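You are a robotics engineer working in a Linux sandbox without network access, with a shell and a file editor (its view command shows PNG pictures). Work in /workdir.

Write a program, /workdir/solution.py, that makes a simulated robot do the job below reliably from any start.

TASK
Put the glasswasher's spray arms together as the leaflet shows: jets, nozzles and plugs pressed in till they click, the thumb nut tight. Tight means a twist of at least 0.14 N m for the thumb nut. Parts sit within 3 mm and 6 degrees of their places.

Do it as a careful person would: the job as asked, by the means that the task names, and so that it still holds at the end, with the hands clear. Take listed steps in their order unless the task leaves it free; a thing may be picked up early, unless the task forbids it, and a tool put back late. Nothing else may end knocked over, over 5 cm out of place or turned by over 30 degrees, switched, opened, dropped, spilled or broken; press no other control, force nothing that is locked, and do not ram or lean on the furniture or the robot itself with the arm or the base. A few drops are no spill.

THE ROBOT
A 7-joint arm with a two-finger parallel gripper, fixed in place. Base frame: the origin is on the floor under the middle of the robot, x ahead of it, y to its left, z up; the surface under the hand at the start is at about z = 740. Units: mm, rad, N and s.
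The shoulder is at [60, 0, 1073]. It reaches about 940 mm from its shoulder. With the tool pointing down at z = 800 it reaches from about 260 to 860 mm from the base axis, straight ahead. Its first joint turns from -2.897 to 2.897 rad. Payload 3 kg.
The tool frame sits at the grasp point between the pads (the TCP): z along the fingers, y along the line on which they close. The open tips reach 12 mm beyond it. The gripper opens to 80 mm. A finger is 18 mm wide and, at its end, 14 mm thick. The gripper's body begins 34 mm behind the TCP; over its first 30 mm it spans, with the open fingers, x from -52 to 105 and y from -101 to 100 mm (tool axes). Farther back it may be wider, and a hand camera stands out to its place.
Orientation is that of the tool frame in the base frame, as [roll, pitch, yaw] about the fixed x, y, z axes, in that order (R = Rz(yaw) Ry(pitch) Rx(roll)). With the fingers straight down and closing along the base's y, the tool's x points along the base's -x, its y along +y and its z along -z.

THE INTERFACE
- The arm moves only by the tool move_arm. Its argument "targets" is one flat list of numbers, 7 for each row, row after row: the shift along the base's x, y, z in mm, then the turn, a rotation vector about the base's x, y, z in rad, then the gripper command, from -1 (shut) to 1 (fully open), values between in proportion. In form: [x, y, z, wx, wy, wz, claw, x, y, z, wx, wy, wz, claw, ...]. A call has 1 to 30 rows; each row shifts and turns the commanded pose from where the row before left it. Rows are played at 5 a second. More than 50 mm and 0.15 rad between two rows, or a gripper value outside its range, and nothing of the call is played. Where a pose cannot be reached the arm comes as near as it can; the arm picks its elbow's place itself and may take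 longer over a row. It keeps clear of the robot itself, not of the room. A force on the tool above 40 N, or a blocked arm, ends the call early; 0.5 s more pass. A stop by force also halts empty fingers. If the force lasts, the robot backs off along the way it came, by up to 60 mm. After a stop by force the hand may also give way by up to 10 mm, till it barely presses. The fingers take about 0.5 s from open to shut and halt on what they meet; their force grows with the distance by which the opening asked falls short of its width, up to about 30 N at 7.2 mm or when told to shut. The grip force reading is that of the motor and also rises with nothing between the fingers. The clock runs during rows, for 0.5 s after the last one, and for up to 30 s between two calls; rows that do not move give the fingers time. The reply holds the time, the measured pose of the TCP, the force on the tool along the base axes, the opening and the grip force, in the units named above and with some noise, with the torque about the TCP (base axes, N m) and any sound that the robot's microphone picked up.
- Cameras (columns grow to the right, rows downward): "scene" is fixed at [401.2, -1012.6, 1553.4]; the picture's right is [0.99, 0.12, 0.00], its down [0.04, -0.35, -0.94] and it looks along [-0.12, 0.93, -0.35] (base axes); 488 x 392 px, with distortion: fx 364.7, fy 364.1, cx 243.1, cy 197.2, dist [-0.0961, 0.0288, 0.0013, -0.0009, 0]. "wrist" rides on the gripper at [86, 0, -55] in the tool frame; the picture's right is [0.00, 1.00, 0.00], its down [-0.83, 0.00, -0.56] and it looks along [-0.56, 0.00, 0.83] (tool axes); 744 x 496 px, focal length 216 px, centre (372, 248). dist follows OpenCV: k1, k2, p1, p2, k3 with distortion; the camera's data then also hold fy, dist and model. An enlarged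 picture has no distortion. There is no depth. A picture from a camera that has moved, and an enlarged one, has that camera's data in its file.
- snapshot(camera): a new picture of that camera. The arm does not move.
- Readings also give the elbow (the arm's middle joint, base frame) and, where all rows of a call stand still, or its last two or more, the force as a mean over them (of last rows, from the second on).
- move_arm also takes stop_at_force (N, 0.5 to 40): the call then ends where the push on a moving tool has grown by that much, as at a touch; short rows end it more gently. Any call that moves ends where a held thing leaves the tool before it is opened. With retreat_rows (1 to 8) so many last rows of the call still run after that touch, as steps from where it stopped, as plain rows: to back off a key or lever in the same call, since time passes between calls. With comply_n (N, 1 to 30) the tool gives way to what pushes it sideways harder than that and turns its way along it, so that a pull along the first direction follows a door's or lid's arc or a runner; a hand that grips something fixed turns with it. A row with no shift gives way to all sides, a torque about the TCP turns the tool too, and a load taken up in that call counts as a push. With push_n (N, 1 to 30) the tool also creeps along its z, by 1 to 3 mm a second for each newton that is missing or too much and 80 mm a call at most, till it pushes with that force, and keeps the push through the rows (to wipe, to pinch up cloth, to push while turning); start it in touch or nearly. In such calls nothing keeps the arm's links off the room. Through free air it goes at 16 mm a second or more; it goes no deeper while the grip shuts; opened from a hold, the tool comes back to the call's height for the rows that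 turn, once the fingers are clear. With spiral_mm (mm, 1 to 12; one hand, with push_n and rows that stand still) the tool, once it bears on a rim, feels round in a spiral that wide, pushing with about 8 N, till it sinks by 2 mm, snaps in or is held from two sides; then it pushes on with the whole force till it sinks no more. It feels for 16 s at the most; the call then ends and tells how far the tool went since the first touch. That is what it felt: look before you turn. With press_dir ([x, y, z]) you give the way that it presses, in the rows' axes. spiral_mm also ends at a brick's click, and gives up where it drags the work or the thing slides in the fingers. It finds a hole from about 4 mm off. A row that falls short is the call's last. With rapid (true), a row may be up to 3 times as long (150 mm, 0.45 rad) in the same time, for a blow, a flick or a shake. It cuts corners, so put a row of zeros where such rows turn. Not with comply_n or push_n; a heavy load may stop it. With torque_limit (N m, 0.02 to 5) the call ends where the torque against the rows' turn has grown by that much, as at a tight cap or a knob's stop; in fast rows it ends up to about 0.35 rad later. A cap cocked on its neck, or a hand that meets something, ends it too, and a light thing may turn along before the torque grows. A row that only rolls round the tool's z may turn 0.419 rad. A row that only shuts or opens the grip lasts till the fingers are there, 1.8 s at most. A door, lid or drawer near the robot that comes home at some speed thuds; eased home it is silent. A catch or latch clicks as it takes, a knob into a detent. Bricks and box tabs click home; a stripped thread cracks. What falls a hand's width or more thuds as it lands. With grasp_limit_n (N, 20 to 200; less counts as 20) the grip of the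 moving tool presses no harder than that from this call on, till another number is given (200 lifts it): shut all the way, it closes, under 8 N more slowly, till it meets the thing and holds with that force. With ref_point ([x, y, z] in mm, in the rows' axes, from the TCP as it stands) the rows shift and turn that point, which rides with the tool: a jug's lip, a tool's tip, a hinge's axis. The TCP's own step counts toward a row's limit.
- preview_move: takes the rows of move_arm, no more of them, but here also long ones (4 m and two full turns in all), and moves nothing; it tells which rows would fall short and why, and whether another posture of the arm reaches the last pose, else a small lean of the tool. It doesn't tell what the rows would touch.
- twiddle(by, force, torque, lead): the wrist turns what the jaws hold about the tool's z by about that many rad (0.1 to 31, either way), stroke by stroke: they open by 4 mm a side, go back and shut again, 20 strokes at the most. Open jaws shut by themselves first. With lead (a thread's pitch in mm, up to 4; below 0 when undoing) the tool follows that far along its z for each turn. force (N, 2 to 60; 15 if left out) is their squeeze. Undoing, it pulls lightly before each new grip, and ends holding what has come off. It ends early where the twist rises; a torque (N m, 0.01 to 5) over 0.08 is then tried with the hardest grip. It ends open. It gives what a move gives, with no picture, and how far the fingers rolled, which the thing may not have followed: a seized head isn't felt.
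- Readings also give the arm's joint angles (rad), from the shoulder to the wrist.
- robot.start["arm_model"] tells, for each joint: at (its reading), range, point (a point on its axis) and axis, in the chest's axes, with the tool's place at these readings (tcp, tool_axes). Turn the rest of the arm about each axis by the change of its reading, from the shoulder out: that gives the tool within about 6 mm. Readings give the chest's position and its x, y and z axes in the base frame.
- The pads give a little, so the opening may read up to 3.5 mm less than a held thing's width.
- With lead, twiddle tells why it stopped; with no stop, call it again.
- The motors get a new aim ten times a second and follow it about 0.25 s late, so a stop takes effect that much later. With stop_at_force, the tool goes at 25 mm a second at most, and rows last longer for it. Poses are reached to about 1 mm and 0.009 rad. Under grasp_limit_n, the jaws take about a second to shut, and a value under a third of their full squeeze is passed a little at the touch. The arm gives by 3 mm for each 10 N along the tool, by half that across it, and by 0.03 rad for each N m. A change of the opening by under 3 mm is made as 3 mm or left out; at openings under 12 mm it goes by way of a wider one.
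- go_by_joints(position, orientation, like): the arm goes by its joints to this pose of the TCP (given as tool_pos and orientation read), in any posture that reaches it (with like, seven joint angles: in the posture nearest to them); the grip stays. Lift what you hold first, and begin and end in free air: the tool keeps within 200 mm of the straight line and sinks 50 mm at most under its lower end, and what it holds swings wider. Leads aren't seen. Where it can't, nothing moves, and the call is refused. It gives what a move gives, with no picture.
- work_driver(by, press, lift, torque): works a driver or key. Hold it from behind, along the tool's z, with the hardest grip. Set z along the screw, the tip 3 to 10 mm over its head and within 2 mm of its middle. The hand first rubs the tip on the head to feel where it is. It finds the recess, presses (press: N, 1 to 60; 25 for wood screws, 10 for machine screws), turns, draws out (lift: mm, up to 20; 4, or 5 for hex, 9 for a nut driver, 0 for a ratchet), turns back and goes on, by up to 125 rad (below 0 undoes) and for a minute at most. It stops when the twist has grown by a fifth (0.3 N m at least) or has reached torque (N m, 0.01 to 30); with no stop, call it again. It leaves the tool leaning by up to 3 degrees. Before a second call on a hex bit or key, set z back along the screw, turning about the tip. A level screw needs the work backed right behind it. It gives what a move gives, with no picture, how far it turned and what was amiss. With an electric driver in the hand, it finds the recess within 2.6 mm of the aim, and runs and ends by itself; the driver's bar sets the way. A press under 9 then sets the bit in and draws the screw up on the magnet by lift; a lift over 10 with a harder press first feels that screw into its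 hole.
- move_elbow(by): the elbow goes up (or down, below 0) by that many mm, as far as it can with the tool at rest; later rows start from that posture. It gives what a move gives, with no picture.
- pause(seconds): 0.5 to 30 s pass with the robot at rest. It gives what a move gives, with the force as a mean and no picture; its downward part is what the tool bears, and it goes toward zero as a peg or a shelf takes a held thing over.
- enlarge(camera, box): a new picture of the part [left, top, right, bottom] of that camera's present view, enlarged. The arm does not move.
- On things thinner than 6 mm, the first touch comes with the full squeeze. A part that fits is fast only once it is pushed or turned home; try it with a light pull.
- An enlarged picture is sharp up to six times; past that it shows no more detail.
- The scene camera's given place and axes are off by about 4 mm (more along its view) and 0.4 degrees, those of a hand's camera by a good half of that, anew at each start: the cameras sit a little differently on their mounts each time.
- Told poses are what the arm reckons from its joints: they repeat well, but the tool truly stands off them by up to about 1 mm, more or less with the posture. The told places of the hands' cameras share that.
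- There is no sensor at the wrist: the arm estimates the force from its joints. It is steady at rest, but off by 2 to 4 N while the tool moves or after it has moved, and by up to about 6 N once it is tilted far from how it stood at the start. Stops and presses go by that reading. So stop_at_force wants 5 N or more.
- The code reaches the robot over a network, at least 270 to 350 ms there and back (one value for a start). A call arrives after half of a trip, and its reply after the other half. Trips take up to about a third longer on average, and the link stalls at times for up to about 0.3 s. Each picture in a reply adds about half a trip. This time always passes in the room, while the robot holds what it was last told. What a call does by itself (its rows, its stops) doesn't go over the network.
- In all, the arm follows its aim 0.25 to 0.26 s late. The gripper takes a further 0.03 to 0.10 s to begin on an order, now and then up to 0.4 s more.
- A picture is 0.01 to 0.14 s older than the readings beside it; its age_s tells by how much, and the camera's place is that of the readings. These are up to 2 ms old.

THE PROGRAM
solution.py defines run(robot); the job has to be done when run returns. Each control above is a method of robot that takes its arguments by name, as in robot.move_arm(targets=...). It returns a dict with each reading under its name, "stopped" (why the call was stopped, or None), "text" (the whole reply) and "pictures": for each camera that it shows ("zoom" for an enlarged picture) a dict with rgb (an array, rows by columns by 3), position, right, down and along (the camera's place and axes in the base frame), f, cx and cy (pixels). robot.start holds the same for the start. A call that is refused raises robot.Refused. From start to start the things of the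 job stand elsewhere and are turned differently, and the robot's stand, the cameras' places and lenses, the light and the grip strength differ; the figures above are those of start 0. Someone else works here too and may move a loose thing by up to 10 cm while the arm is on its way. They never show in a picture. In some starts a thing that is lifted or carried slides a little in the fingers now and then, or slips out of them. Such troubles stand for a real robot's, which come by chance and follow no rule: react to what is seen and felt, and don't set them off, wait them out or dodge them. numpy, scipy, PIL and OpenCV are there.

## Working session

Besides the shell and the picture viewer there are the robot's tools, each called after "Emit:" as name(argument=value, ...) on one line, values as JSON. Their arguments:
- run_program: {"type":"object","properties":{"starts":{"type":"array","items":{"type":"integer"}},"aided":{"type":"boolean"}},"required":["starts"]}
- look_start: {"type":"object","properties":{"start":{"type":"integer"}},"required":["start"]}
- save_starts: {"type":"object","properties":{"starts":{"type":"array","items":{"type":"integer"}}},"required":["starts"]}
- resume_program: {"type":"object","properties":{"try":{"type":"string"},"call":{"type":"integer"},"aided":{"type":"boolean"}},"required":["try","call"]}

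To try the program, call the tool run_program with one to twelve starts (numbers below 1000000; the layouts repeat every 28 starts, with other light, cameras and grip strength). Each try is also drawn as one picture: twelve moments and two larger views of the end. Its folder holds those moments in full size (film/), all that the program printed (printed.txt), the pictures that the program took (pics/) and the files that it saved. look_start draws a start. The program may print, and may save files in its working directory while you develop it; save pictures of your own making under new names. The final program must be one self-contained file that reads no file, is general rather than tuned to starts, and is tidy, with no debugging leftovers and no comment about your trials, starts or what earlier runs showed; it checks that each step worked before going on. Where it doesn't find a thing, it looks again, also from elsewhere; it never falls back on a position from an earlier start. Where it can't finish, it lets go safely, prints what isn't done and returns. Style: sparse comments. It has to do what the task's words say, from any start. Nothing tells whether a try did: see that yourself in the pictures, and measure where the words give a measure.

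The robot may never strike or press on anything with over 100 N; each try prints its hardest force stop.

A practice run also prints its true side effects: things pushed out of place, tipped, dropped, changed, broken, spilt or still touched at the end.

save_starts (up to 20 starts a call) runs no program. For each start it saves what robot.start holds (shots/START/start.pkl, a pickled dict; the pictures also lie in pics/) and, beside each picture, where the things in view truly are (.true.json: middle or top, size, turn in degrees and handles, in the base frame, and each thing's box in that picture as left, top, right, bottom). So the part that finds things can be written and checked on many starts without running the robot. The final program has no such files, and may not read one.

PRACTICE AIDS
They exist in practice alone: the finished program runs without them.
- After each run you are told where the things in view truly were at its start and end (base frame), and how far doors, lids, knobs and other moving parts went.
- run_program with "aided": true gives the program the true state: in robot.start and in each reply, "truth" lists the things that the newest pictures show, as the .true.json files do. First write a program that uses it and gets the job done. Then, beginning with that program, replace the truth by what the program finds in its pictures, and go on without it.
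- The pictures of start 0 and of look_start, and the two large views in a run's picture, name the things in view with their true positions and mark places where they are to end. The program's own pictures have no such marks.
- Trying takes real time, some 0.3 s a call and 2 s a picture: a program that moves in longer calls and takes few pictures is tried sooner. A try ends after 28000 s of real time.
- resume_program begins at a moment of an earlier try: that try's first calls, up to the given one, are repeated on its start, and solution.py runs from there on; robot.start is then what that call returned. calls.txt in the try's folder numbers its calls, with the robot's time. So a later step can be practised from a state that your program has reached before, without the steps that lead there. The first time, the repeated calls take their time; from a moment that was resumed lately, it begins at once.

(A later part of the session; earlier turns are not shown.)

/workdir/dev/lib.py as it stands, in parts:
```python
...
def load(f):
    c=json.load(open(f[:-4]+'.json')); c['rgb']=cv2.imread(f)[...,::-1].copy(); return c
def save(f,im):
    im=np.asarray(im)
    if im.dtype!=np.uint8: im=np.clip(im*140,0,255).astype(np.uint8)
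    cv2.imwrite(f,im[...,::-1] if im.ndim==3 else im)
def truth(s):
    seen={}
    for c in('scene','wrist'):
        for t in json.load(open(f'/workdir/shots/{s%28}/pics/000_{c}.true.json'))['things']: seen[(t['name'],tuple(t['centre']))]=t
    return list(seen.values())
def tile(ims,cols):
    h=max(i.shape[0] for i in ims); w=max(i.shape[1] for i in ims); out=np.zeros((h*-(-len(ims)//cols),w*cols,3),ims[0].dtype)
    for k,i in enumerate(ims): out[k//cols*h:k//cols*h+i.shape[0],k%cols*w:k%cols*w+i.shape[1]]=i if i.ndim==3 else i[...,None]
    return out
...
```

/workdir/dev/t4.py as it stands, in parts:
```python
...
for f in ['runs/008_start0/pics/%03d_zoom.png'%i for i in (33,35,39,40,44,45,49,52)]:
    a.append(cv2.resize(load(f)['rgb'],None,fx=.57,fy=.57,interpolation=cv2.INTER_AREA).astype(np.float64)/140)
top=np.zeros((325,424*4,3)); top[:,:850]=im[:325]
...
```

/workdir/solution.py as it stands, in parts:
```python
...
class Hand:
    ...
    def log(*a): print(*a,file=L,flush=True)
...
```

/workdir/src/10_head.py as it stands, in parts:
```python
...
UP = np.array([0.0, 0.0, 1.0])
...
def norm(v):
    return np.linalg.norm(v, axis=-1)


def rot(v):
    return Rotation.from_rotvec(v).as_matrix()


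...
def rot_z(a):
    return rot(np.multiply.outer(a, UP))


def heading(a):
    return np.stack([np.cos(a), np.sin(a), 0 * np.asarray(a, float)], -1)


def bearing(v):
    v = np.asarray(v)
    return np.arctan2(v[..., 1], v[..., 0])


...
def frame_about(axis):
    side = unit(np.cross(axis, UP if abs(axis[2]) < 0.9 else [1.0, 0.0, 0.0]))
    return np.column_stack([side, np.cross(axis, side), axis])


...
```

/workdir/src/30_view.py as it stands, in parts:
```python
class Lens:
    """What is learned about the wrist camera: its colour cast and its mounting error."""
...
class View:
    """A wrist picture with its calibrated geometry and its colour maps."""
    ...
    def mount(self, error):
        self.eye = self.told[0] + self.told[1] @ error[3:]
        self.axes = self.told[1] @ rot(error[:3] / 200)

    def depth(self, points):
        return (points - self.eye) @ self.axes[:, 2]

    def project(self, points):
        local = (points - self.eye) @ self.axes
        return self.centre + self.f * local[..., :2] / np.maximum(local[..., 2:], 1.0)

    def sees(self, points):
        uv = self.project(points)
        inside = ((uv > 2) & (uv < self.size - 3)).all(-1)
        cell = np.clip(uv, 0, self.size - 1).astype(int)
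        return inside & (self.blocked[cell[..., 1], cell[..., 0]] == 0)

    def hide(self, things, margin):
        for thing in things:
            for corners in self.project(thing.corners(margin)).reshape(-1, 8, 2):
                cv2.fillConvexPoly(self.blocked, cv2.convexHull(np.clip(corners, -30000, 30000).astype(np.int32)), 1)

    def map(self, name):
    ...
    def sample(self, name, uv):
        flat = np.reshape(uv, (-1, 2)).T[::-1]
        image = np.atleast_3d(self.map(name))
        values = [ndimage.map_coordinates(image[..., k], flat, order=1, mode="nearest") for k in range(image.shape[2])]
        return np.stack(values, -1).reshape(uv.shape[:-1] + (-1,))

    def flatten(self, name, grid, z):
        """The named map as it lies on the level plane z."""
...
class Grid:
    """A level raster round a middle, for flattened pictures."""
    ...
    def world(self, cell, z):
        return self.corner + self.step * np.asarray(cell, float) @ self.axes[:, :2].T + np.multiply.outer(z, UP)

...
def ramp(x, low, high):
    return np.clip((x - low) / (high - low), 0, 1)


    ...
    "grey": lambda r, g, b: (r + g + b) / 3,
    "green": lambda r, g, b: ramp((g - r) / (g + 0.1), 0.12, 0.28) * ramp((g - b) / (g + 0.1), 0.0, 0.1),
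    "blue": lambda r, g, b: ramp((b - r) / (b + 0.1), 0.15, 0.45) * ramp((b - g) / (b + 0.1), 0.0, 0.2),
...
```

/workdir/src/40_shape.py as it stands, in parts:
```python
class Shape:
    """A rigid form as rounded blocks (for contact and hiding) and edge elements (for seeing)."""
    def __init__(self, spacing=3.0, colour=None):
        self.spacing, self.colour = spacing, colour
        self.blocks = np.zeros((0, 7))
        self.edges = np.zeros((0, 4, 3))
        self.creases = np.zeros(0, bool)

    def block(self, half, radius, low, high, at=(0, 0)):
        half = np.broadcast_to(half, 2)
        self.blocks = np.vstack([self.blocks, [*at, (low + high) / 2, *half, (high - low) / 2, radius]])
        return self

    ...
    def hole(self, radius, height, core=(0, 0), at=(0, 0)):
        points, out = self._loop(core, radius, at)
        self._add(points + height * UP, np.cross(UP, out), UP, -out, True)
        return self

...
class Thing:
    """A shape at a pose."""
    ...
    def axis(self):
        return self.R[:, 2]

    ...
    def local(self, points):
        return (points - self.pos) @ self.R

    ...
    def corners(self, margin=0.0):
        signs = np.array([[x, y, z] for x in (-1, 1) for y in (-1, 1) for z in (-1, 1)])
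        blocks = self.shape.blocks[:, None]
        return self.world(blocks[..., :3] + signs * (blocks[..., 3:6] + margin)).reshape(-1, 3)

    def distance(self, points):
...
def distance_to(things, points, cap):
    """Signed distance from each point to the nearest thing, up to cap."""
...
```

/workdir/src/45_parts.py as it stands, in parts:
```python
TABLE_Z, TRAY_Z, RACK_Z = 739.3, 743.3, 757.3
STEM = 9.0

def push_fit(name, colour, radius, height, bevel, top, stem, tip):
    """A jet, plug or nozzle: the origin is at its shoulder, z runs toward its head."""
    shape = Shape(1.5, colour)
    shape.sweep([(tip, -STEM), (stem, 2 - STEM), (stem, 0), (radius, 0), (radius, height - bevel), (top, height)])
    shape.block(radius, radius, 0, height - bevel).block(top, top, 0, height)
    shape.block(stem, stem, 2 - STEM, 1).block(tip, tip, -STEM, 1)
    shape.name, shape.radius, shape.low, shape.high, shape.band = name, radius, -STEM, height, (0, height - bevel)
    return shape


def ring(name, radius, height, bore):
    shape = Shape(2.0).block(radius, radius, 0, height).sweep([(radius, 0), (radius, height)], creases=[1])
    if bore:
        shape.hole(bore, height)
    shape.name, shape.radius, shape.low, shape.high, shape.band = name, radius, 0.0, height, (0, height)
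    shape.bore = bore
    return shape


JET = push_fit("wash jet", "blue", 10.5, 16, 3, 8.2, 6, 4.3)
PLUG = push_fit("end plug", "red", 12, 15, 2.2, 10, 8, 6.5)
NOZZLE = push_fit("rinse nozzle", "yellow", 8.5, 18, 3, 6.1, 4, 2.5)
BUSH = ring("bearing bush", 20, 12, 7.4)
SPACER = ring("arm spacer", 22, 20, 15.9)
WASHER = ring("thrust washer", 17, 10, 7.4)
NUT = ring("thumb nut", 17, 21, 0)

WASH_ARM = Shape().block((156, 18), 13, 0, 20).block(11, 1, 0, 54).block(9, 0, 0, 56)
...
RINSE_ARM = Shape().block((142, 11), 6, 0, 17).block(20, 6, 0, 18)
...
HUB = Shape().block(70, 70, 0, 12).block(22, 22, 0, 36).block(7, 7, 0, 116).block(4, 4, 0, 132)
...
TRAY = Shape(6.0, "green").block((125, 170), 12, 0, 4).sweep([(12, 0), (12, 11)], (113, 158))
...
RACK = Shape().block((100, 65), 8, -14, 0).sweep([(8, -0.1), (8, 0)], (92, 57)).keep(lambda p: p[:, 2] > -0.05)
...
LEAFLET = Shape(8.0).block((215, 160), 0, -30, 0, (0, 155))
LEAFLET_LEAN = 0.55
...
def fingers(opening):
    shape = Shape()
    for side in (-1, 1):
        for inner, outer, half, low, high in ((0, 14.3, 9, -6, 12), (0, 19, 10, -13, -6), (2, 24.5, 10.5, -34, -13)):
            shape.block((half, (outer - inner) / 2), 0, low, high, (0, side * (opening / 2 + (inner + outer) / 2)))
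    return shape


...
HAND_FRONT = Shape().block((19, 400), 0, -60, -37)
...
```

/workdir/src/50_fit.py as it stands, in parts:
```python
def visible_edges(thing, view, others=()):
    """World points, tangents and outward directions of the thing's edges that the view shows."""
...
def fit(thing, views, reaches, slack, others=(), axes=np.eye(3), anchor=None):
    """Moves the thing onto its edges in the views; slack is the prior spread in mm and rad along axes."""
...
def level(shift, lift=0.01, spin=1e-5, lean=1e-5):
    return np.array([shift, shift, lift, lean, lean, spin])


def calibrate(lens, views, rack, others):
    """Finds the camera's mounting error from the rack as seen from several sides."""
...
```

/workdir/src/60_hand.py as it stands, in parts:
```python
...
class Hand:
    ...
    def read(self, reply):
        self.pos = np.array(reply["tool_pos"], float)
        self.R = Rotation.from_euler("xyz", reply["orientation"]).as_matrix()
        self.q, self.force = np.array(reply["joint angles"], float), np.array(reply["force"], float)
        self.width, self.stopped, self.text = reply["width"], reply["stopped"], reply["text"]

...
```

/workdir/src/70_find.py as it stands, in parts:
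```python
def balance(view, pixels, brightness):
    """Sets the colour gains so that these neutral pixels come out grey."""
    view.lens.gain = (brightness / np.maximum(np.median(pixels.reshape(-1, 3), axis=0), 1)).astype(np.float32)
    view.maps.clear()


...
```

```bash
cd /workdir; cat runs/017_start2/log.txt | sed 's/np.float64//g'
```

```text
100 700 900 ((201.0), (314.0)) ((206.0), (317.0)) [1.75 0.65 0.   1.57] [1.71 0.65 0.04 1.57]
110 700 900 ((156.0), (296.0)) ((156.0), (296.0)) [1.92 0.65 0.   1.57] [ 1.92  0.65 -0.    1.58]
114 700 900 ((138.0), (290.0)) ((142.0), (292.0)) [1.99 0.65 0.   1.57] [1.97 0.65 0.03 1.57]
118 700 900 ((119.0), (285.0)) ((128.0), (288.0)) [2.06 0.65 0.   1.57] [2.01 0.65 0.06 1.57]
122 700 900 ((100.0), (281.0)) ((106.0), (283.0)) [2.13 0.65 0.   1.57] [2.09 0.65 0.04 1.57]
126 700 900 ((80.0), (278.0)) ((88.0), (279.0)) [2.2  0.65 0.   1.57] [2.14 0.65 0.07 1.58]
130 700 900 ((60.0), (276.0)) ((65.0), (276.0)) [2.27 0.65 0.   1.57] [2.23 0.65 0.04 1.58]
100 700 900 ((201.0), (314.0)) ((205.0), (316.0)) [1.75 0.65 0.   1.57] [1.72 0.65 0.03 1.58]
line 110 ((170.0), (303.0)) [1.83 0.66 0.11 1.57] 1.2 None
line 116 ((148.0), (295.0)) [1.9  0.66 0.15 1.57] 1.6 None
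line 122 ((121.0), (288.0)) [1.99 0.66 0.17 1.57] 0.7 None
line 128 ((96.0), (284.0)) [2.06 0.66 0.21 1.57] 0.8 None
line 134 ((70.0), (280.0)) [2.13 0.66 0.26 1.58] 0.5 None
100 700 900 ((201.0), (314.0)) ((205.0), (316.0)) [1.75 0.65 0.   1.57] [1.72 0.65 0.04 1.58]
112 600 900 ((147.0), (237.0)) ((152.0), (239.0)) [1.96 0.38 0.   2.03] [1.91 0.38 0.05 2.03]
118 600 900 ((119.0), (230.0)) ((124.0), (232.0)) [2.06 0.38 0.   2.03] [2.01 0.38 0.05 2.03]
124 600 900 ((90.0), (224.0)) ((92.0), (225.0)) [2.16 0.38 0.   2.03] [2.14 0.38 0.02 2.03]
80 420 1240 ((263.0), (239.0)) ((265.0), (241.0)) [ 1.4  -0.43  0.    2.08] [ 1.44 -0.43 -0.03  2.08]
90 420 1240 ((234.0), (214.0)) ((229.0), (210.0)) [ 1.57 -0.43  0.    2.08] [ 1.5  -0.43  0.06  2.08]
96 420 1240 ((213.0), (197.0)) ((211.0), (195.0)) [ 1.68 -0.43  0.    2.08] [ 1.62 -0.43  0.04  2.08]
102 420 1240 ((190.0), (180.0)) it found no way there; nothing moved
110 420 1240 ((156.0), (157.0)) it found no way there; nothing moved
80 500 1130 ((263.0), (263.0)) ((263.0), (263.0)) [ 1.4  -0.18  0.    2.12] [ 1.38 -0.18  0.01  2.12]
100 500 1130 ((198.0), (227.0)) ((196.0), (226.0)) [ 1.75 -0.18  0.    2.12] [ 1.67 -0.18  0.07  2.12]
106 500 1130 ((174.0), (216.0)) ((172.0), (215.0)) [ 1.85 -0.18  0.    2.12] [ 1.79 -0.18  0.05  2.12]
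112 500 1130 ((147.0), (206.0)) ((148.0), (205.0)) [ 1.96 -0.18  0.    2.12] [ 1.95 -0.18  0.01  2.12]
118 500 1130 ((119.0), (197.0)) it found no way there; nothing moved
```

```bash
cd /workdir; cat >> dev/lib.py <<'EOF'
def views(d,lens=None):
    L=lens or Lens(); out=[]
    for tag,pos,R,w,told,f,c,png in pickle.load(open(d+'/views.pkl','rb')):
        v=View(dict(rgb=cv2.imdecode(png,1),position=told[0],right=told[1][:,0],down=told[1][:,1],along=told[1][:,2],f=f,cx=c[0]+.5,cy=c[1]+.5),L)
        v.hide([Thing(fingers(w),pos,R),Thing(HAND_FRONT,pos,R)],2.5); v.tag=tag; v.hand=(pos,R,w); out.append(v)
    if lens is None: balance(out[0],out[0].raw[465:],1.)
    return out
EOF
cat > dev/t8.py <<'EOF'
exec(open('dev/lib.py').read())
vs=views('runs/016_start27'); ims=[]
for v in vs[:2]: ims+=[v.raw,(np.dstack([v.map('green'),v.map('yellow'),v.blocked*.5+v.map('blue')*.5])*255).astype(np.uint8)]
vs=views('runs/016_start23'); ims+=[v.raw for v in vs[3:]][:8]
save('pics/m.png',cv2.resize(tile(ims,4),None,fx=.6,fy=.6,interpolation=cv2.INTER_AREA))
EOF
python3 dev/t8.py; tail -2 runs/016_start0/log.txt | cut -c1-100
```

```text
1.6 [ 0.21  0.53 -0.01  1.32  0.21  1.35 -1.86] [ 736.5  181.3 1071. ]
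3.0 [ 0.38  0.61  0.05  1.12 -0.03  1.41 -2.99] [ 729.6  288.9 1095.4]
```

View /workdir/pics/m.png

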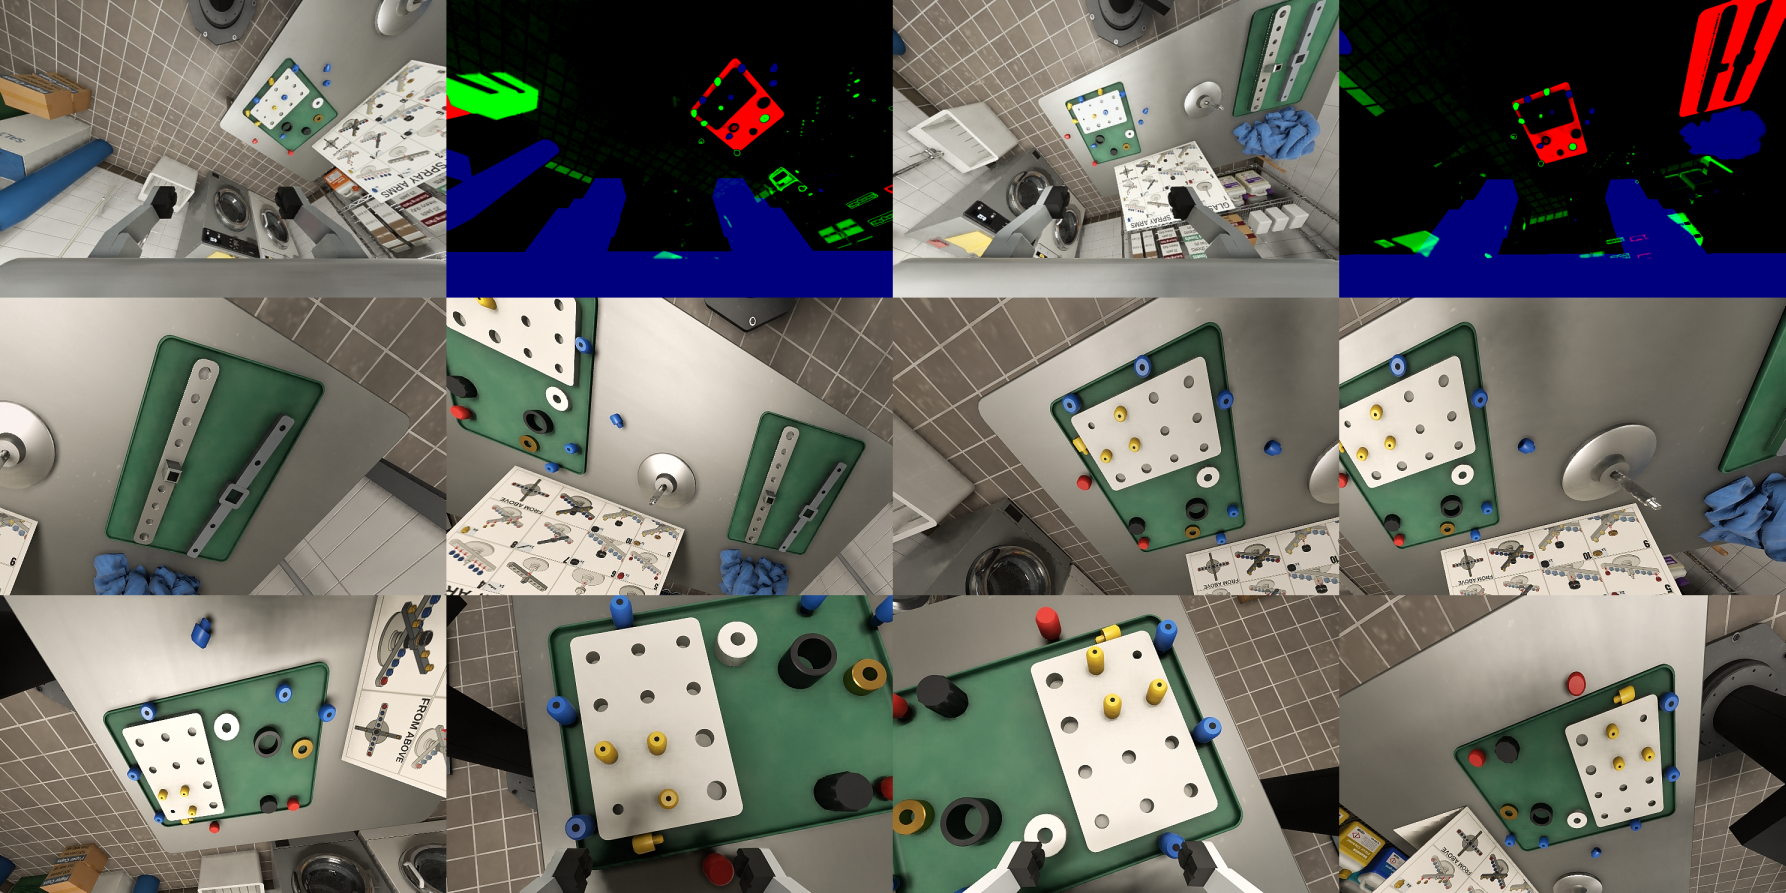

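```bash
cd /workdir; cat > src/70_find.py <<'EOF'
def balance(view, pixels):
    """Sets the colour gains so that these neutral pixels come out as a grey of 1."""
    view.lens.gain = (1 / np.maximum(np.median(pixels.reshape(-1, 3), axis=0), 1)).astype(np.float32)
    view.maps.clear()


def correlate(field, grid, points, weights, yaw):
    """The weighted sum of the field under a pattern of points, for every place of the pattern."""
    cells = np.rint(points[:, :2] @ rot_z(yaw - grid.yaw)[:2, :2].T / grid.step).astype(int)
    half = np.abs(cells).max(0) + 1
    kernel = np.zeros(2 * half[::-1] + 1, np.float32)
    np.add.at(kernel, (cells[:, 1] + half[1], cells[:, 0] + half[0]), weights)
    return cv2.filter2D(field.astype(np.float32), -1, kernel, borderType=cv2.BORDER_CONSTANT)


def peaks(scores, count, apart):
    """The best places in a stack of score maps, as (score, layer, cell)."""
    best, layer, found = scores.max(0), scores.argmax(0), []
    for _ in range(count):
        row, column = np.unravel_index(best.argmax(), best.shape)
        found.append((best[row, column], layer[row, column], (column, row)))
        cv2.circle(best, (int(column), int(row)), int(apart), -9.0, -1)
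    return found


def colour_field(views, name, grid, z):
    free = [view.flatten("free", grid, z) for view in views]
    total = sum(view.flatten(name, grid, z) * f for view, f in zip(views, free))
    return total / np.maximum(sum(free), min(2, len(views)))


def edge_field(views, grid, z):
    """Edge directions on the plane z as doubled angles, averaged over the views."""
    total, seen = np.zeros((2, *grid.shape), np.float32), 0
    for view in views:
        image = np.log(view.flatten("rgb", grid, z) + 0.2)
        free = cv2.erode(view.flatten("free", grid, z), np.ones((3, 3), np.uint8)) > 0.99
        gx, gy = cv2.Sobel(image, -1, 1, 0), cv2.Sobel(image, -1, 0, 1)
        total += np.stack([(gx * gx - gy * gy).sum(2), 2 * (gx * gy).sum(2)]) * free / ((gx * gx + gy * gy).sum(2) + 0.3)
        seen = seen + free
    return [cv2.GaussianBlur(part / np.maximum(seen, min(2, len(views))), (0, 0), 0.7) for part in total]


def edge_scores(shape, views, grid, z, yaws):
    """How well the shape's upper edges lie on picture edges, at every place and yaw."""
    edges = shape.edges[shape.creases | (shape.edges[:, 3, 2] > 0.99)]
    heights = np.round(edges[:, 0, 2] / 2) * 2
    scores = np.zeros((len(yaws), *grid.shape), np.float32)
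    for height in np.unique(heights):
        points, tangents = edges[heights == height, 0], edges[heights == height, 1]
        if len(points) > 0.1 * len(edges):
            cos, sin = edge_field(views, grid, z + points[:, 2].mean())
            for score, yaw in zip(scores, yaws):
                twice = 2 * (bearing(tangents) + yaw - grid.yaw)
                score -= correlate(cos, grid, points, np.cos(twice), yaw) + correlate(sin, grid, points, np.sin(twice), yaw)
    return scores / len(edges)


def find_trays(view):
    grid, yaws = Grid(view.eye, 1100, 7.0), np.radians(np.arange(0, 180, 4))
    green = colour_field([view], "green", grid, TRAY_Z + 4)
    rim = TRAY.edges[TRAY.edges[:, 0, 2] > 0]
    points = np.vstack([rim[:, 0] - 9 * rim[:, 2], rim[:, 0] + 14 * rim[:, 2]])
    scores = np.array([correlate(green, grid, points, np.repeat([1, -1], len(rim)) / len(rim), yaw) for yaw in yaws])
    trays = []
    for score, layer, cell in peaks(scores, 2, 220 / grid.step):
        pos, yaw = grid.world(cell, TABLE_Z), yaws[layer]
        if score > 0.55:
            tray = Thing(TRAY, pos, rot_z(yaw + np.pi * (heading(yaw + np.pi / 2) @ pos < 0)))
            trays.append(fit(tray, [view], (12, 8, 5), level(30, spin=0.2)))
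    return trays


def ring_tone(thing, views):
    """The share of a ring's top face that shows its colour."""
    shape, shares = thing.shape, []
    points = thing.world(heading(np.arange(16) * np.pi / 8) * (shape.radius + shape.bore) / 2 + shape.high * UP)
    for view in views:
        shares += list(view.sample(shape.tone, view.project(points))[view.sees(points), 0])
    return np.mean(shares) if shares else 0.0


def find_level(shape, views, grid, heights, yaws=(0.0,), others=(), count=3):
    """The best match of an upright shape that rests near one of the heights, or None."""
    scores = np.concatenate([edge_scores(shape, views, grid, z, yaws) for z in heights])
    if shape.tone:
        face = heading(np.arange(24) * np.pi / 12) * (shape.radius + shape.bore) / 2
        tone = colour_field(views, shape.tone, grid, np.mean(heights) + shape.high)
        scores = (np.maximum(scores, 0) + 0.1) * correlate(tone, grid, face, 1 / 24, 0.0)
    found = []
    for _, layer, cell in peaks(scores, count, 12 / grid.step):
        thing = Thing(shape, grid.world(cell, heights[layer // len(yaws)]), rot_z(yaws[layer % len(yaws)]))
        fit(thing, views, (5, 3, 2, 1.5, 1), level(10, 3, 0.1 if len(yaws) > 1 else 1e-5), others)
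        if shape.tone:
            thing.support *= ring_tone(thing, views)
        found.append(thing)
    best = max(found, key=lambda thing: thing.support)
    return best if best.support > 0.3 else None


def find_leaflet(views, middle, yaw):
    """The leaning card, from the bright foot line nearest the front."""
    grid, yaws = Grid(middle, (420, 260), 3.0, yaw), yaw + np.radians(np.arange(-20, 21, 1.5))
    foot = np.outer(np.linspace(-208, 208, 120), [1.0, 0.0])
    steps = []
    for view in views:
        light = cv2.dilate(np.log(view.flatten("grey", grid, TABLE_Z + 2) + 0.2), np.ones((2, 2), np.uint8))
        free = cv2.erode(view.flatten("free", grid, TABLE_Z + 2), np.ones((13, 3), np.uint8)) > 0.99
        front = np.roll(ndimage.median_filter(light, (7, 1)), 5, 0)
        behind = np.roll(ndimage.median_filter(light, (5, 1)), -3, 0)
        green = cv2.dilate(view.flatten("green", grid, TABLE_Z + 2), np.ones((9, 3), np.uint8))
        steps.append(np.where(free, np.clip((behind - front) / 0.25, -1, 1) * (1 - green), np.nan))
    field = np.nan_to_num(np.fmin.reduce(steps))
    ends = np.outer(np.r_[-250:-220:3, 220:250:3], [1.0, 0.0])
    weights = np.r_[np.ones(len(foot)), -np.ones(len(ends))] / len(foot)
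    scores = np.array([correlate(field, grid, np.vstack([foot, ends]), weights, y) for y in yaws])
    score, layer, cell = peaks(ndimage.uniform_filter1d(scores, 3, 1), 1, 1)[0]
    if score > 0.4:
        return Thing(LEAFLET, grid.world(cell, TABLE_Z), rot_z(yaws[layer]) @ rot([np.pi / 2 - LEAFLET_LEAN, 0, 0]))
    return None


def find_heaps(views, grid):
    """Large blue patches, such as a cloth, as tall blocks."""
    blue = (colour_field(views, "blue", grid, TABLE_Z + 25) > 0.7).astype(np.uint8)
    blue = cv2.morphologyEx(blue, cv2.MORPH_OPEN, np.ones((int(55 / grid.step),) * 2, np.uint8))
    heaps = []
    for contour in cv2.findContours(blue, cv2.RETR_EXTERNAL, cv2.CHAIN_APPROX_SIMPLE)[0]:
        corner, size = np.reshape(cv2.boundingRect(contour), (2, 2))
        shape = Shape().block(size * grid.step / 2 + 15, 30, 0, 170)
        heaps.append(Thing(shape, grid.world(corner + size / 2, TABLE_Z), grid.axes))
    return heaps


FREE_POSE = np.array([8.0, 8.0, 8.0, 0.6, 0.6, 0.6])
START_AXES = np.vstack([UP, -UP] + [heading(np.arange(n) * 2 * np.pi / n + tilt) * np.sin(tilt) + UP * np.cos(tilt)
                                    for n, tilt in ((5, 0.8), (6, np.pi / 2), (4, 2.3))])


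def head_middle(part):
    return part.world(sum(part.shape.band) / 2 * UP)


def fit_any_way(shape, middle, views, others, axes=START_AXES):
    """The best pose of a push-fit part whose head lies about middle."""
    def settled(part, reaches):
        for reach in reaches:
            fit(part, views, [reach], FREE_POSE, others)
        return part

    trials = [settled(Thing(shape, middle - 6 * axis, frame_about(axis)), (5, 4, 3, 2)) for axis in axes]
    trials.sort(key=lambda part: -part.support)
    return max((settled(part, (2, 2, 1.5, 1.5, 1)) for part in trials[:4]), key=lambda part: part.support)


def find_push_fits(shape, views, grid, others, known=(), count=9):
    """Parts of one colour, from where the views agree on that colour; known things are left out."""
    heights = TABLE_Z + np.arange(2, 44, 3.0)
    volume = np.array([colour_field(views, shape.colour, grid, z) for z in heights]) ** 3
    volume = ndimage.uniform_filter(volume, [3, *[int(1.3 * shape.radius / grid.step)] * 2], mode="constant")
    volume -= ndimage.uniform_filter(volume.max(0), int(70 / grid.step))
    found = []
    for score, layer, cell in peaks(volume, count + len(known), 1.5 * shape.radius / grid.step):
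        middle = grid.world(cell, heights[layer])
        if score < 0.2 or len(found) == count or distance_to([*known, *found], middle, 5.0) < 3:
            continue
        near = [thing for thing in (*others, *known, *found) if thing.distance(middle) < 45]
        part = fit_any_way(shape, middle, [view for view in views if view.sees(middle)], near)
        if part.support > 0.45 and distance_to([*known, *found], head_middle(part), 5.0) > 3:
            found.append(part)
    return found


EOF
python3 - <<'EOF'
f='/workdir/src/45_parts.py'; s=open(f).read()
s=s.replace("def push_fit(name, colour, radius, height, bevel, top, stem, tip):","def push_fit(name, colour, radius, height, bevel, top, stem, tip, orifice):")
s=s.replace("    shape.name, shape.radius, shape.low, shape.high, shape.band = name, radius, -STEM","    if orifice:\n        shape.hole(orifice, height)\n    shape.name, shape.radius, shape.low, shape.high, shape.band = name, radius, -STEM")
s=s.replace("6, 4.3)","6, 4.3, 3.3)").replace("8, 6.5)","8, 6.5, 0)").replace("4, 2.5)","4, 2.5, 0)")
s=s.replace("def ring(name, radius,","def ring(name, tone, radius,").replace("    shape.bore = bore","    shape.tone, shape.bore = tone, bore")
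s=s.replace('"bearing bush",','"bearing bush", "white",').replace('"arm spacer",','"arm spacer", "black",').replace('"thrust washer",','"thrust washer", "yellow",').replace('"thumb nut",','"thumb nut", "black",')
open(f,'w').write(s)
f='/workdir/src/40_shape.py'; s=open(f).read()
s=s.replace("self.spacing, self.colour = spacing, colour","self.spacing, self.colour, self.tone = spacing, colour, None")
open(f,'w').write(s)
f='/workdir/src/30_view.py'; s=open(f).read()
s=s.replace('''    "green":''','''    "white": lambda r, g, b: ramp(np.minimum(np.minimum(r, g), b), 0.55, 0.85),
    "black": lambda r, g, b: ramp(np.maximum(np.maximum(r, g), b), 0.85, 0.6) * ramp(np.ptp([r, g, b], axis=0) / (g + 0.2), 0.22, 0.12),
    "green":''')
open(f,'w').write(s)
EOF
sed -i 's/out\[0\].raw\[465:\],1\.)/out[0].raw[465:])/' dev/lib.py
cat > dev/t8.py <<'EOF'
exec(open('dev/lib.py').read())
for s in (27,21,2,13,25):
    for v in views(f'runs/016_start{s}'):
        if v.tag=='wide': print(s,[(t.pos[:2].round().tolist(),round(t.yaw*57.3),round(float(t.support),2)) for t in find_trays(v)])
ims=[]
for s in (0,4,8,18,21,23):
    vs=views(f'runs/016_start{s}'); T=truth(s); t0=time.time()
    def err(th,n):
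        if th is None: return 'NONE'
        c=th.world(UP*(th.shape.blocks[:,2]+th.shape.blocks[:,5]).max()/2+UP*(th.shape.blocks[:,2]-th.shape.blocks[:,5]).min()/2); t=[x for x in T if n in x['name']]
        if not t: return f'{c} s{th.support:.2f}'
        t=min(t,key=lambda x:norm(c-x['centre'])); return (f"{c-t['centre']}" if norm(c-t['centre'])<12 else f'?{c}')+f" t{np.degrees(np.arccos(th.axis[2])):.0f}/{t['tilt']} s{th.support:.2f}"
    by=lambda *t:[v for v in vs if v.tag in t]
    trays=find_trays(by('wide')[-1]); trays+=[t for v in by('wide') for t in find_trays(v)]
    trays.sort(key=lambda t:bearing(t.pos)); pt,at=trays[0],trays[-1]; mid=(pt.pos+at.pos)/2
    first=by('wide','arms')+by('hub')[:1]
    hub=find_level(HUB,by('hub')[:1]+by('wide'),Grid(mid,300,2.5,pt.yaw),[TABLE_Z])
    lf=find_leaflet(by('hub')[:1]+by('wide'),hub.pos+pt.R[:,1]*220+pt.R[:,0]*100,pt.yaw); heaps=find_heaps(by('wide'),Grid(mid+200*pt.R[:,1],(700,450),6,pt.yaw))
    rack=find_level(RACK,by('far')[:1],Grid(pt.pos,(170,220),2,pt.yaw),[RACK_Z],pt.yaw+np.radians(np.r_[-10:11:2,170:191:2]))
    L=vs[0].lens; calibrate(L,by('far','near'),rack,[]); [v.mount(L.error) for v in vs]
    fit(pt,by('far','near'),(5,3,2,1),level(10,1,.1)); fit(hub,by('hub','far'),(4,2,1),level(10,1))
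    print(s,'cal',L.error,rack.pos[2].round(2),round(rack.support,2),'rack in tray',pt.local(rack.pos),round(57.3*(rack.yaw-pt.yaw),1),'tray',round(pt.support,2),pt.pos[2].round(1),'hub',err(hub,'hub'),len(heaps),round(time.time()-t0,1))
    A=[find_level(S,by('arms','wide'),Grid(at.pos,(190,130),2,at.yaw),[TRAY_Z],np.radians(np.arange(0,180,1.5))) for S in(WASH_ARM,RINSE_ARM)]
    g=Grid(pt.pos,(290,320),1.5,pt.yaw); far=by('far','near')
    Rg=[find_level(S,far,g,[TABLE_Z,TRAY_Z],others=[rack]) for S in(BUSH,SPACER,WASHER,NUT)]
    print('  ',[err(a,n) for a,n in zip(A+Rg,('wash arm','rinse arm','bush','spacer','washer','nut'))],round(time.time()-t0,1))
    P=[]
    for S in(JET,PLUG,NOZZLE):
        p=find_push_fits(S,far,Grid(pt.pos,(290,320),2,pt.yaw),[rack,pt],[r for r in Rg if r]+P); P+=p; print('  ',len(p),[err(x,S.name) for x in p],round(time.time()-t0,1))
    pickle.dump((L.error,[(t.shape.name if hasattr(t.shape,'name') else n,t.pos,t.R) for n,t in [('tray',pt),('tray',at),('rack',rack),('leaflet',lf)]+[('',x) for x in [hub]+A+Rg+P] if t]),open(f'dev/world{s}.pkl','wb'))
    v=by('wide')[-1]; im=v.raw.copy()
    for t in [lf]+heaps:
        if t: cv2.polylines(im,[cv2.convexHull(v.project(t.corners()).astype(np.int32))],True,(255,0,0))
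    ims.append(im[40:430])
save('pics/m.png',cv2.resize(tile(ims,3),None,fx=.7,fy=.7,interpolation=cv2.INTER_AREA))
EOF
python3 dev/t8.py 2>&1 | sed "s/'//g; s/  */ /g"
```

```text
/workdir/dev/t8.py:12: RuntimeWarning: invalid value encountered in arccos
 t=min(t,key=lambda x:norm(c-x[centre])); return (f"{c-t[centre]}" if norm(c-t[centre])<12 else f?{c})+f" t{np.degrees(np.arccos(th.axis[2])):.0f}/{t[tilt]} s{th.support:.2f}"
27 [([610.0, 182.0], -49, 0.44)]
27 [([128.0, 658.0], -53, 0.7), ([607.0, 180.0], -49, 0.41)]
27 [([130.0, 653.0], -52, 0.63), ([601.0, 182.0], -49, 0.39)]
27 [([130.0, 653.0], -52, 0.65), ([601.0, 182.0], -49, 0.38)]
27 []
21 [([319.0, 526.0], -1, 0.43)]
21 [([-287.0, 527.0], -10, 0.54), ([321.0, 542.0], -1, 0.44)]
21 [([-285.0, 536.0], -10, 0.48), ([322.0, 542.0], -1, 0.45)]
21 [([-293.0, 536.0], -8, 0.29), ([313.0, 534.0], -1, 0.53)]
2 [([252.0, 609.0], -5, 0.52)]
2 [([-323.0, 587.0], 9, 0.68), ([252.0, 607.0], -5, 0.48)]
13 [([-323.0, 605.0], 1, 0.83), ([341.0, 593.0], 0, 0.39)]
25 [([-330.0, 586.0], 8, 0.48), ([273.0, 605.0], 1, 0.43)]
0 cal [ 0.04 -0.38 -0.9 0.59 1.19 0.72] 757.7 0.91 rack in tray [ -0.17 -80.4 19.97] 0.1 tray 0.55 737.7 hub [-1.99 -0.78 -0.89] t0/0 s0.66 1 2.0
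 [[-1.31 -1.12 0.01] t0/0 s0.72, [-1.05 -1.41 -0.16] t0/0 s0.82, [-2.22 -0.67 -0.57] t0/0 s0.93, [-1.49 0.24 -1.32] t0/0 s0.82, [-2.27 -0. -0.97] t0/0 s0.91, [694.79 335.07 755.3 ] s0.84] 6.9
 6 [[-1.5 -0.49 0.55] t88/90 s0.78, [ 0.43 -0.57 -1.13] t13/0 s0.56, [ 0.84 -0.85 -0.92] t15/0 s0.56, [-1.55 -1.55 1.28] t10/0 s0.74, [-0.61 0.28 -0.19] t4/0 s0.69, [-0.66 -0.12 0.07] t4/0 s0.74] 11.3
 2 [[-1.12 -0.1 -0.86] t11/0 s0.86, [-0.59 -0.55 -3.51] t21/180 s0.58] 12.7
 4 [[-0.16 0.64 2.53] t100/90 s0.50, [-2.66 -1.66 0.54] t92/90 s0.60, ?[630.65 112.79 753.56] t93/90 s0.60, ?[680.61 115.21 755.15] t87/90 s0.58] 19.7
4 cal [ 0.45 2.25 1.44 -4.52 0.06 -1.59] 764.34 0.44 rack in tray [ -3.15 -86.79 24.38] -0.3 tray 0.22 740.0 hub [ 5.3 -1.11 4.73] tnan/0 s0.41 1 2.8
 [[ 0.07 -2.24 1.47] t0/0 s0.72, [-0.26 -1.99 1.82] t0/0 s0.73, ?[397.71 176.21 749.22] t0/0 s0.46, [-2.8 2.37 -1.83] t0/0 s0.32, [ 1.15 2.72 -3.74] t0/0 s0.45, [657.28 285.34 751.13] s0.46] 7.0
 1 [[ 4.29 4.83 -2.6 ] t178/180 s0.50] 14.3
 0 [] 17.4
 1 [[ 2.4 0.63 -5.01] t37/0 s0.46] 21.1
8 cal [-0.31 0.2 -0.98 -1.44 -2.9 0.14] 758.98 0.84 rack in tray [ -0.2 -81.25 20.15] -0.0 tray 0.48 738.8 hub [-1.23 1.38 0.32] t0/0 s0.68 1 1.8
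 [[-1.52 0.9 1.74] t0/0 s0.66, [-1.58 1.19 0.87] t0/0 s0.81, [-0.62 0.75 -0.71] t0/0 s0.79, [-0.4 1. -0.72] t0/0 s0.58, [-0.83 0.34 0.11] t0/0 s0.73, [347.29 746.52 754.86] s0.74] 5.8
 6 [[-0.61 0.06 6.41] t178/0 s0.76, [-3.22 -0.67 -0.27] t22/0 s0.53, [-0.15 -0.33 3.81] t151/0 s0.54, [-0.86 0.05 8.42] t178/0 s0.79, [-0.62 1.08 7.42] t174/0 s0.57, [-1.05 -0.01 2.16] t4/0 s0.72] 10.7
 2 [[-1.74 1.08 0.48] t16/0 s0.69, [-1.69 0.16 -1.6 ] t26/180 s0.56] 12.2
 5 [?[363.78 555.54 763.4 ] t6/112 s0.74, [-0.33 0.07 -1.29] t50/112 s0.54, ?[414.55 555.84 763.51] t4/90 s0.81, [-7.37 -0.07 3.98] t27/90 s0.47, [ 1.62 -0.5 1.66] t113/90 s0.49] 18.2
18 cal [ 0.76 -0.19 0.87 -2.9 0.47 -2.51] 756.93 0.9 rack in tray [ 0.42 -80.45 19.79] -0.0 tray 0.53 737.1 hub [ 0.4 1.75 -1.45] t0/0 s0.74 1 1.8
 [[-0.01 -0.87 -1.85] t0/0 s0.84, [ 1.41 -0.25 -2.39] t0/0 s0.96, [-0.2 0. -1.6] t0/0 s0.88, [-0.38 -0.33 -1.53] t0/0 s0.92, [ 0.23 -0.65 -2.03] t0/0 s0.89, [786.87 263.01 752.97] s0.74] 5.3
 6 [[-0.69 -1.88 1.83] t168/180 s0.71, [ 0.1 1.05 -0.51] t163/180 s0.59, [-1.06 0.08 -0.2 ] t7/0 s0.79, [-0.06 -1.14 0.1 ] t2/0 s0.80, [-1.25 -0.38 0.04] t90/90 s0.65, [-0.85 -0.16 -0.75] t5/0 s0.81] 10.1
 2 [[-0.52 -0.74 -1.34] t8/0 s0.77, [-1.01 -0.91 0.03] t36/180 s0.54] 12.0
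 4 [?[649.82 134.25 761.97] t1/0 s1.00, [-0.23 0.1 -0.35] t0/0 s1.00, [-0.98 -0.5 -0.08] t2/0 s0.99, ?[580.48 97.5 752.28] t84/0 s0.56] 15.8
21 cal [-0.39 0.72 0.06 0.56 -0.02 -3.25] 757.53 0.82 rack in tray [ -1.71 -66.07 17.83] 0.1 tray 0.23 739.7 hub [ 1.02 0.21 -0.34] tnan/0 s0.80 1 2.9
 [[ 2.12 -0.18 0.29] t0/0 s0.60, [ 2.17 0.32 -0.59] t0/0 s0.78, [-0.27 -1.26 -1.17] t0/0 s0.87, [ 0.54 -0.18 -1.58] t0/0 s0.65, [ 1.04 -0.52 -1.57] t0/0 s0.83, [309.5 615.05 753.03] s0.62] 6.4
 6 [[ 0.82 -0.56 -1.76] t13/180 s0.68, [ 0.24 -0.73 0.03] t2/0 s0.68, [ 1.31 -0.97 5.99] t174/0 s0.81, [ 0.57 -0.15 0.53] t86/90 s0.77, [ 0.87 -1.77 2.75] t145/0 s0.52, [ 1.6 -0.35 2.97] t156/0 s0.53] 10.9
 2 [[ 0.67 -0.6 -1.62] t22/180 s0.82, [-0.3 0.23 -0.54] t2/0 s0.73] 13.2
 4 [?[336.53 457.77 761.55] t6/0 s0.84, ?[386.68 456.96 761.95] t2/0 s0.86, [ 0.66 -1.39 0.59] t94/90 s0.63, [-0.13 -0.49 -0.33] t4/0 s0.85] 16.6
23 cal [-1.48 0.37 -0.27 -1.74 -3.06 3.72] 758.95 0.89 rack in tray [ -0.15 -80.2 19.67] 0.1 tray 0.69 739.3 hub [-0.91 -0.75 1.59] t0/0 s0.83 1 2.3
 [[0.2 0.29 1.73] t0/0 s0.79, [-0.05 0.47 0.76] t0/0 s0.93, [-0.23 -1.21 0.17] t0/0 s0.89, [ 0.06 -0.73 0.6 ] tnan/0 s0.82, [ 0.04 -0.84 0.35] t0/0 s0.91, [709.23 229.7 755.02] s0.67] 6.3
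 6 [[-0.35 -1. 1.96] t88/90 s0.80, [-0.09 -0.62 7.4 ] t179/0 s0.77, [-0.56 -0.67 6.62] t177/0 s0.77, [ 0.06 -1.04 0.97] t2/0 s0.76, [-0.2 -0.95 7.36] t176/0 s0.80, [-0. -0.93 7.22] t179/0 s0.77] 11.0
 2 [[-0.18 -0.31 0.39] t5/0 s0.80, [ 0.73 -1.26 0.62] t7/0 s0.95] 13.6
 4 [?[544.33 168.86 763.34] t1/0 s1.00, [-0.56 -0.92 1.51] t0/0 s1.00, ?[579.79 133.43 763.34] t1/90 s1.00, [-4.91 -6.61 2.14] t68/90 s0.51] 17.3
```

```bash
cd /workdir; cat >> dev/lib.py <<'EOF'
SH={s.name:s for s in(JET,PLUG,NOZZLE,BUSH,SPACER,WASHER,NUT,HUB,WASH_ARM,RINSE_ARM)}; SH.update(tray=TRAY,rack=RACK,leaflet=LEAFLET)
def crop(v,t,size=110,half=22,name=None,others=(),dots=True):
    c=head_middle(t) if hasattr(t.shape,'band') else t.pos; u=v.project(c); k=size/2/(half*v.f/max(v.depth(c),1))
    im=np.clip(v.raw*v.lens.gain*150,0,255).astype(np.uint8) if name is None else np.repeat((v.map(name)*255).astype(np.uint8)[...,None],3,2)
    M=np.array([[k,0,size/2-k*u[0]],[0,k,size/2-k*u[1]]]); im=cv2.warpAffine(im,M,(size,size),flags=cv2.INTER_CUBIC)
    if dots:
      for p in v.project(visible_edges(t,v,others)[0]):
        p=np.round(M@np.r_[p,1]).astype(int)
        if 0<=p.min() and p.max()<size: im[p[1],p[0]]=(255,0,255) if t.shape.colour!='red' else (0,255,0)
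    return im
EOF
cat > dev/t9.py <<'EOF'
exec(open('dev/lib.py').read())
ims=[]
for s,idx in((0,[1,3,7,8]),(8,[1,2,9,10]),(23,[1,11])):
    e,W=pickle.load(open(f'dev/world{s}.pkl','rb')); vs=views(f'runs/016_start{s}'); [v.mount(e) for v in vs]
    P=[Thing(SH[n],p,R) for n,p,R in W if SH[n].colour in('blue','red','yellow')]
    for i in idx:
        for v in [v for v in vs if v.tag in('far','near')]: ims+=[crop(v,P[i]),crop(v,P[i],name=P[i].shape.colour)]
save('pics/m.png',tile(ims,12))
EOF
python3 dev/t9.py
```

```text
(no output)
```

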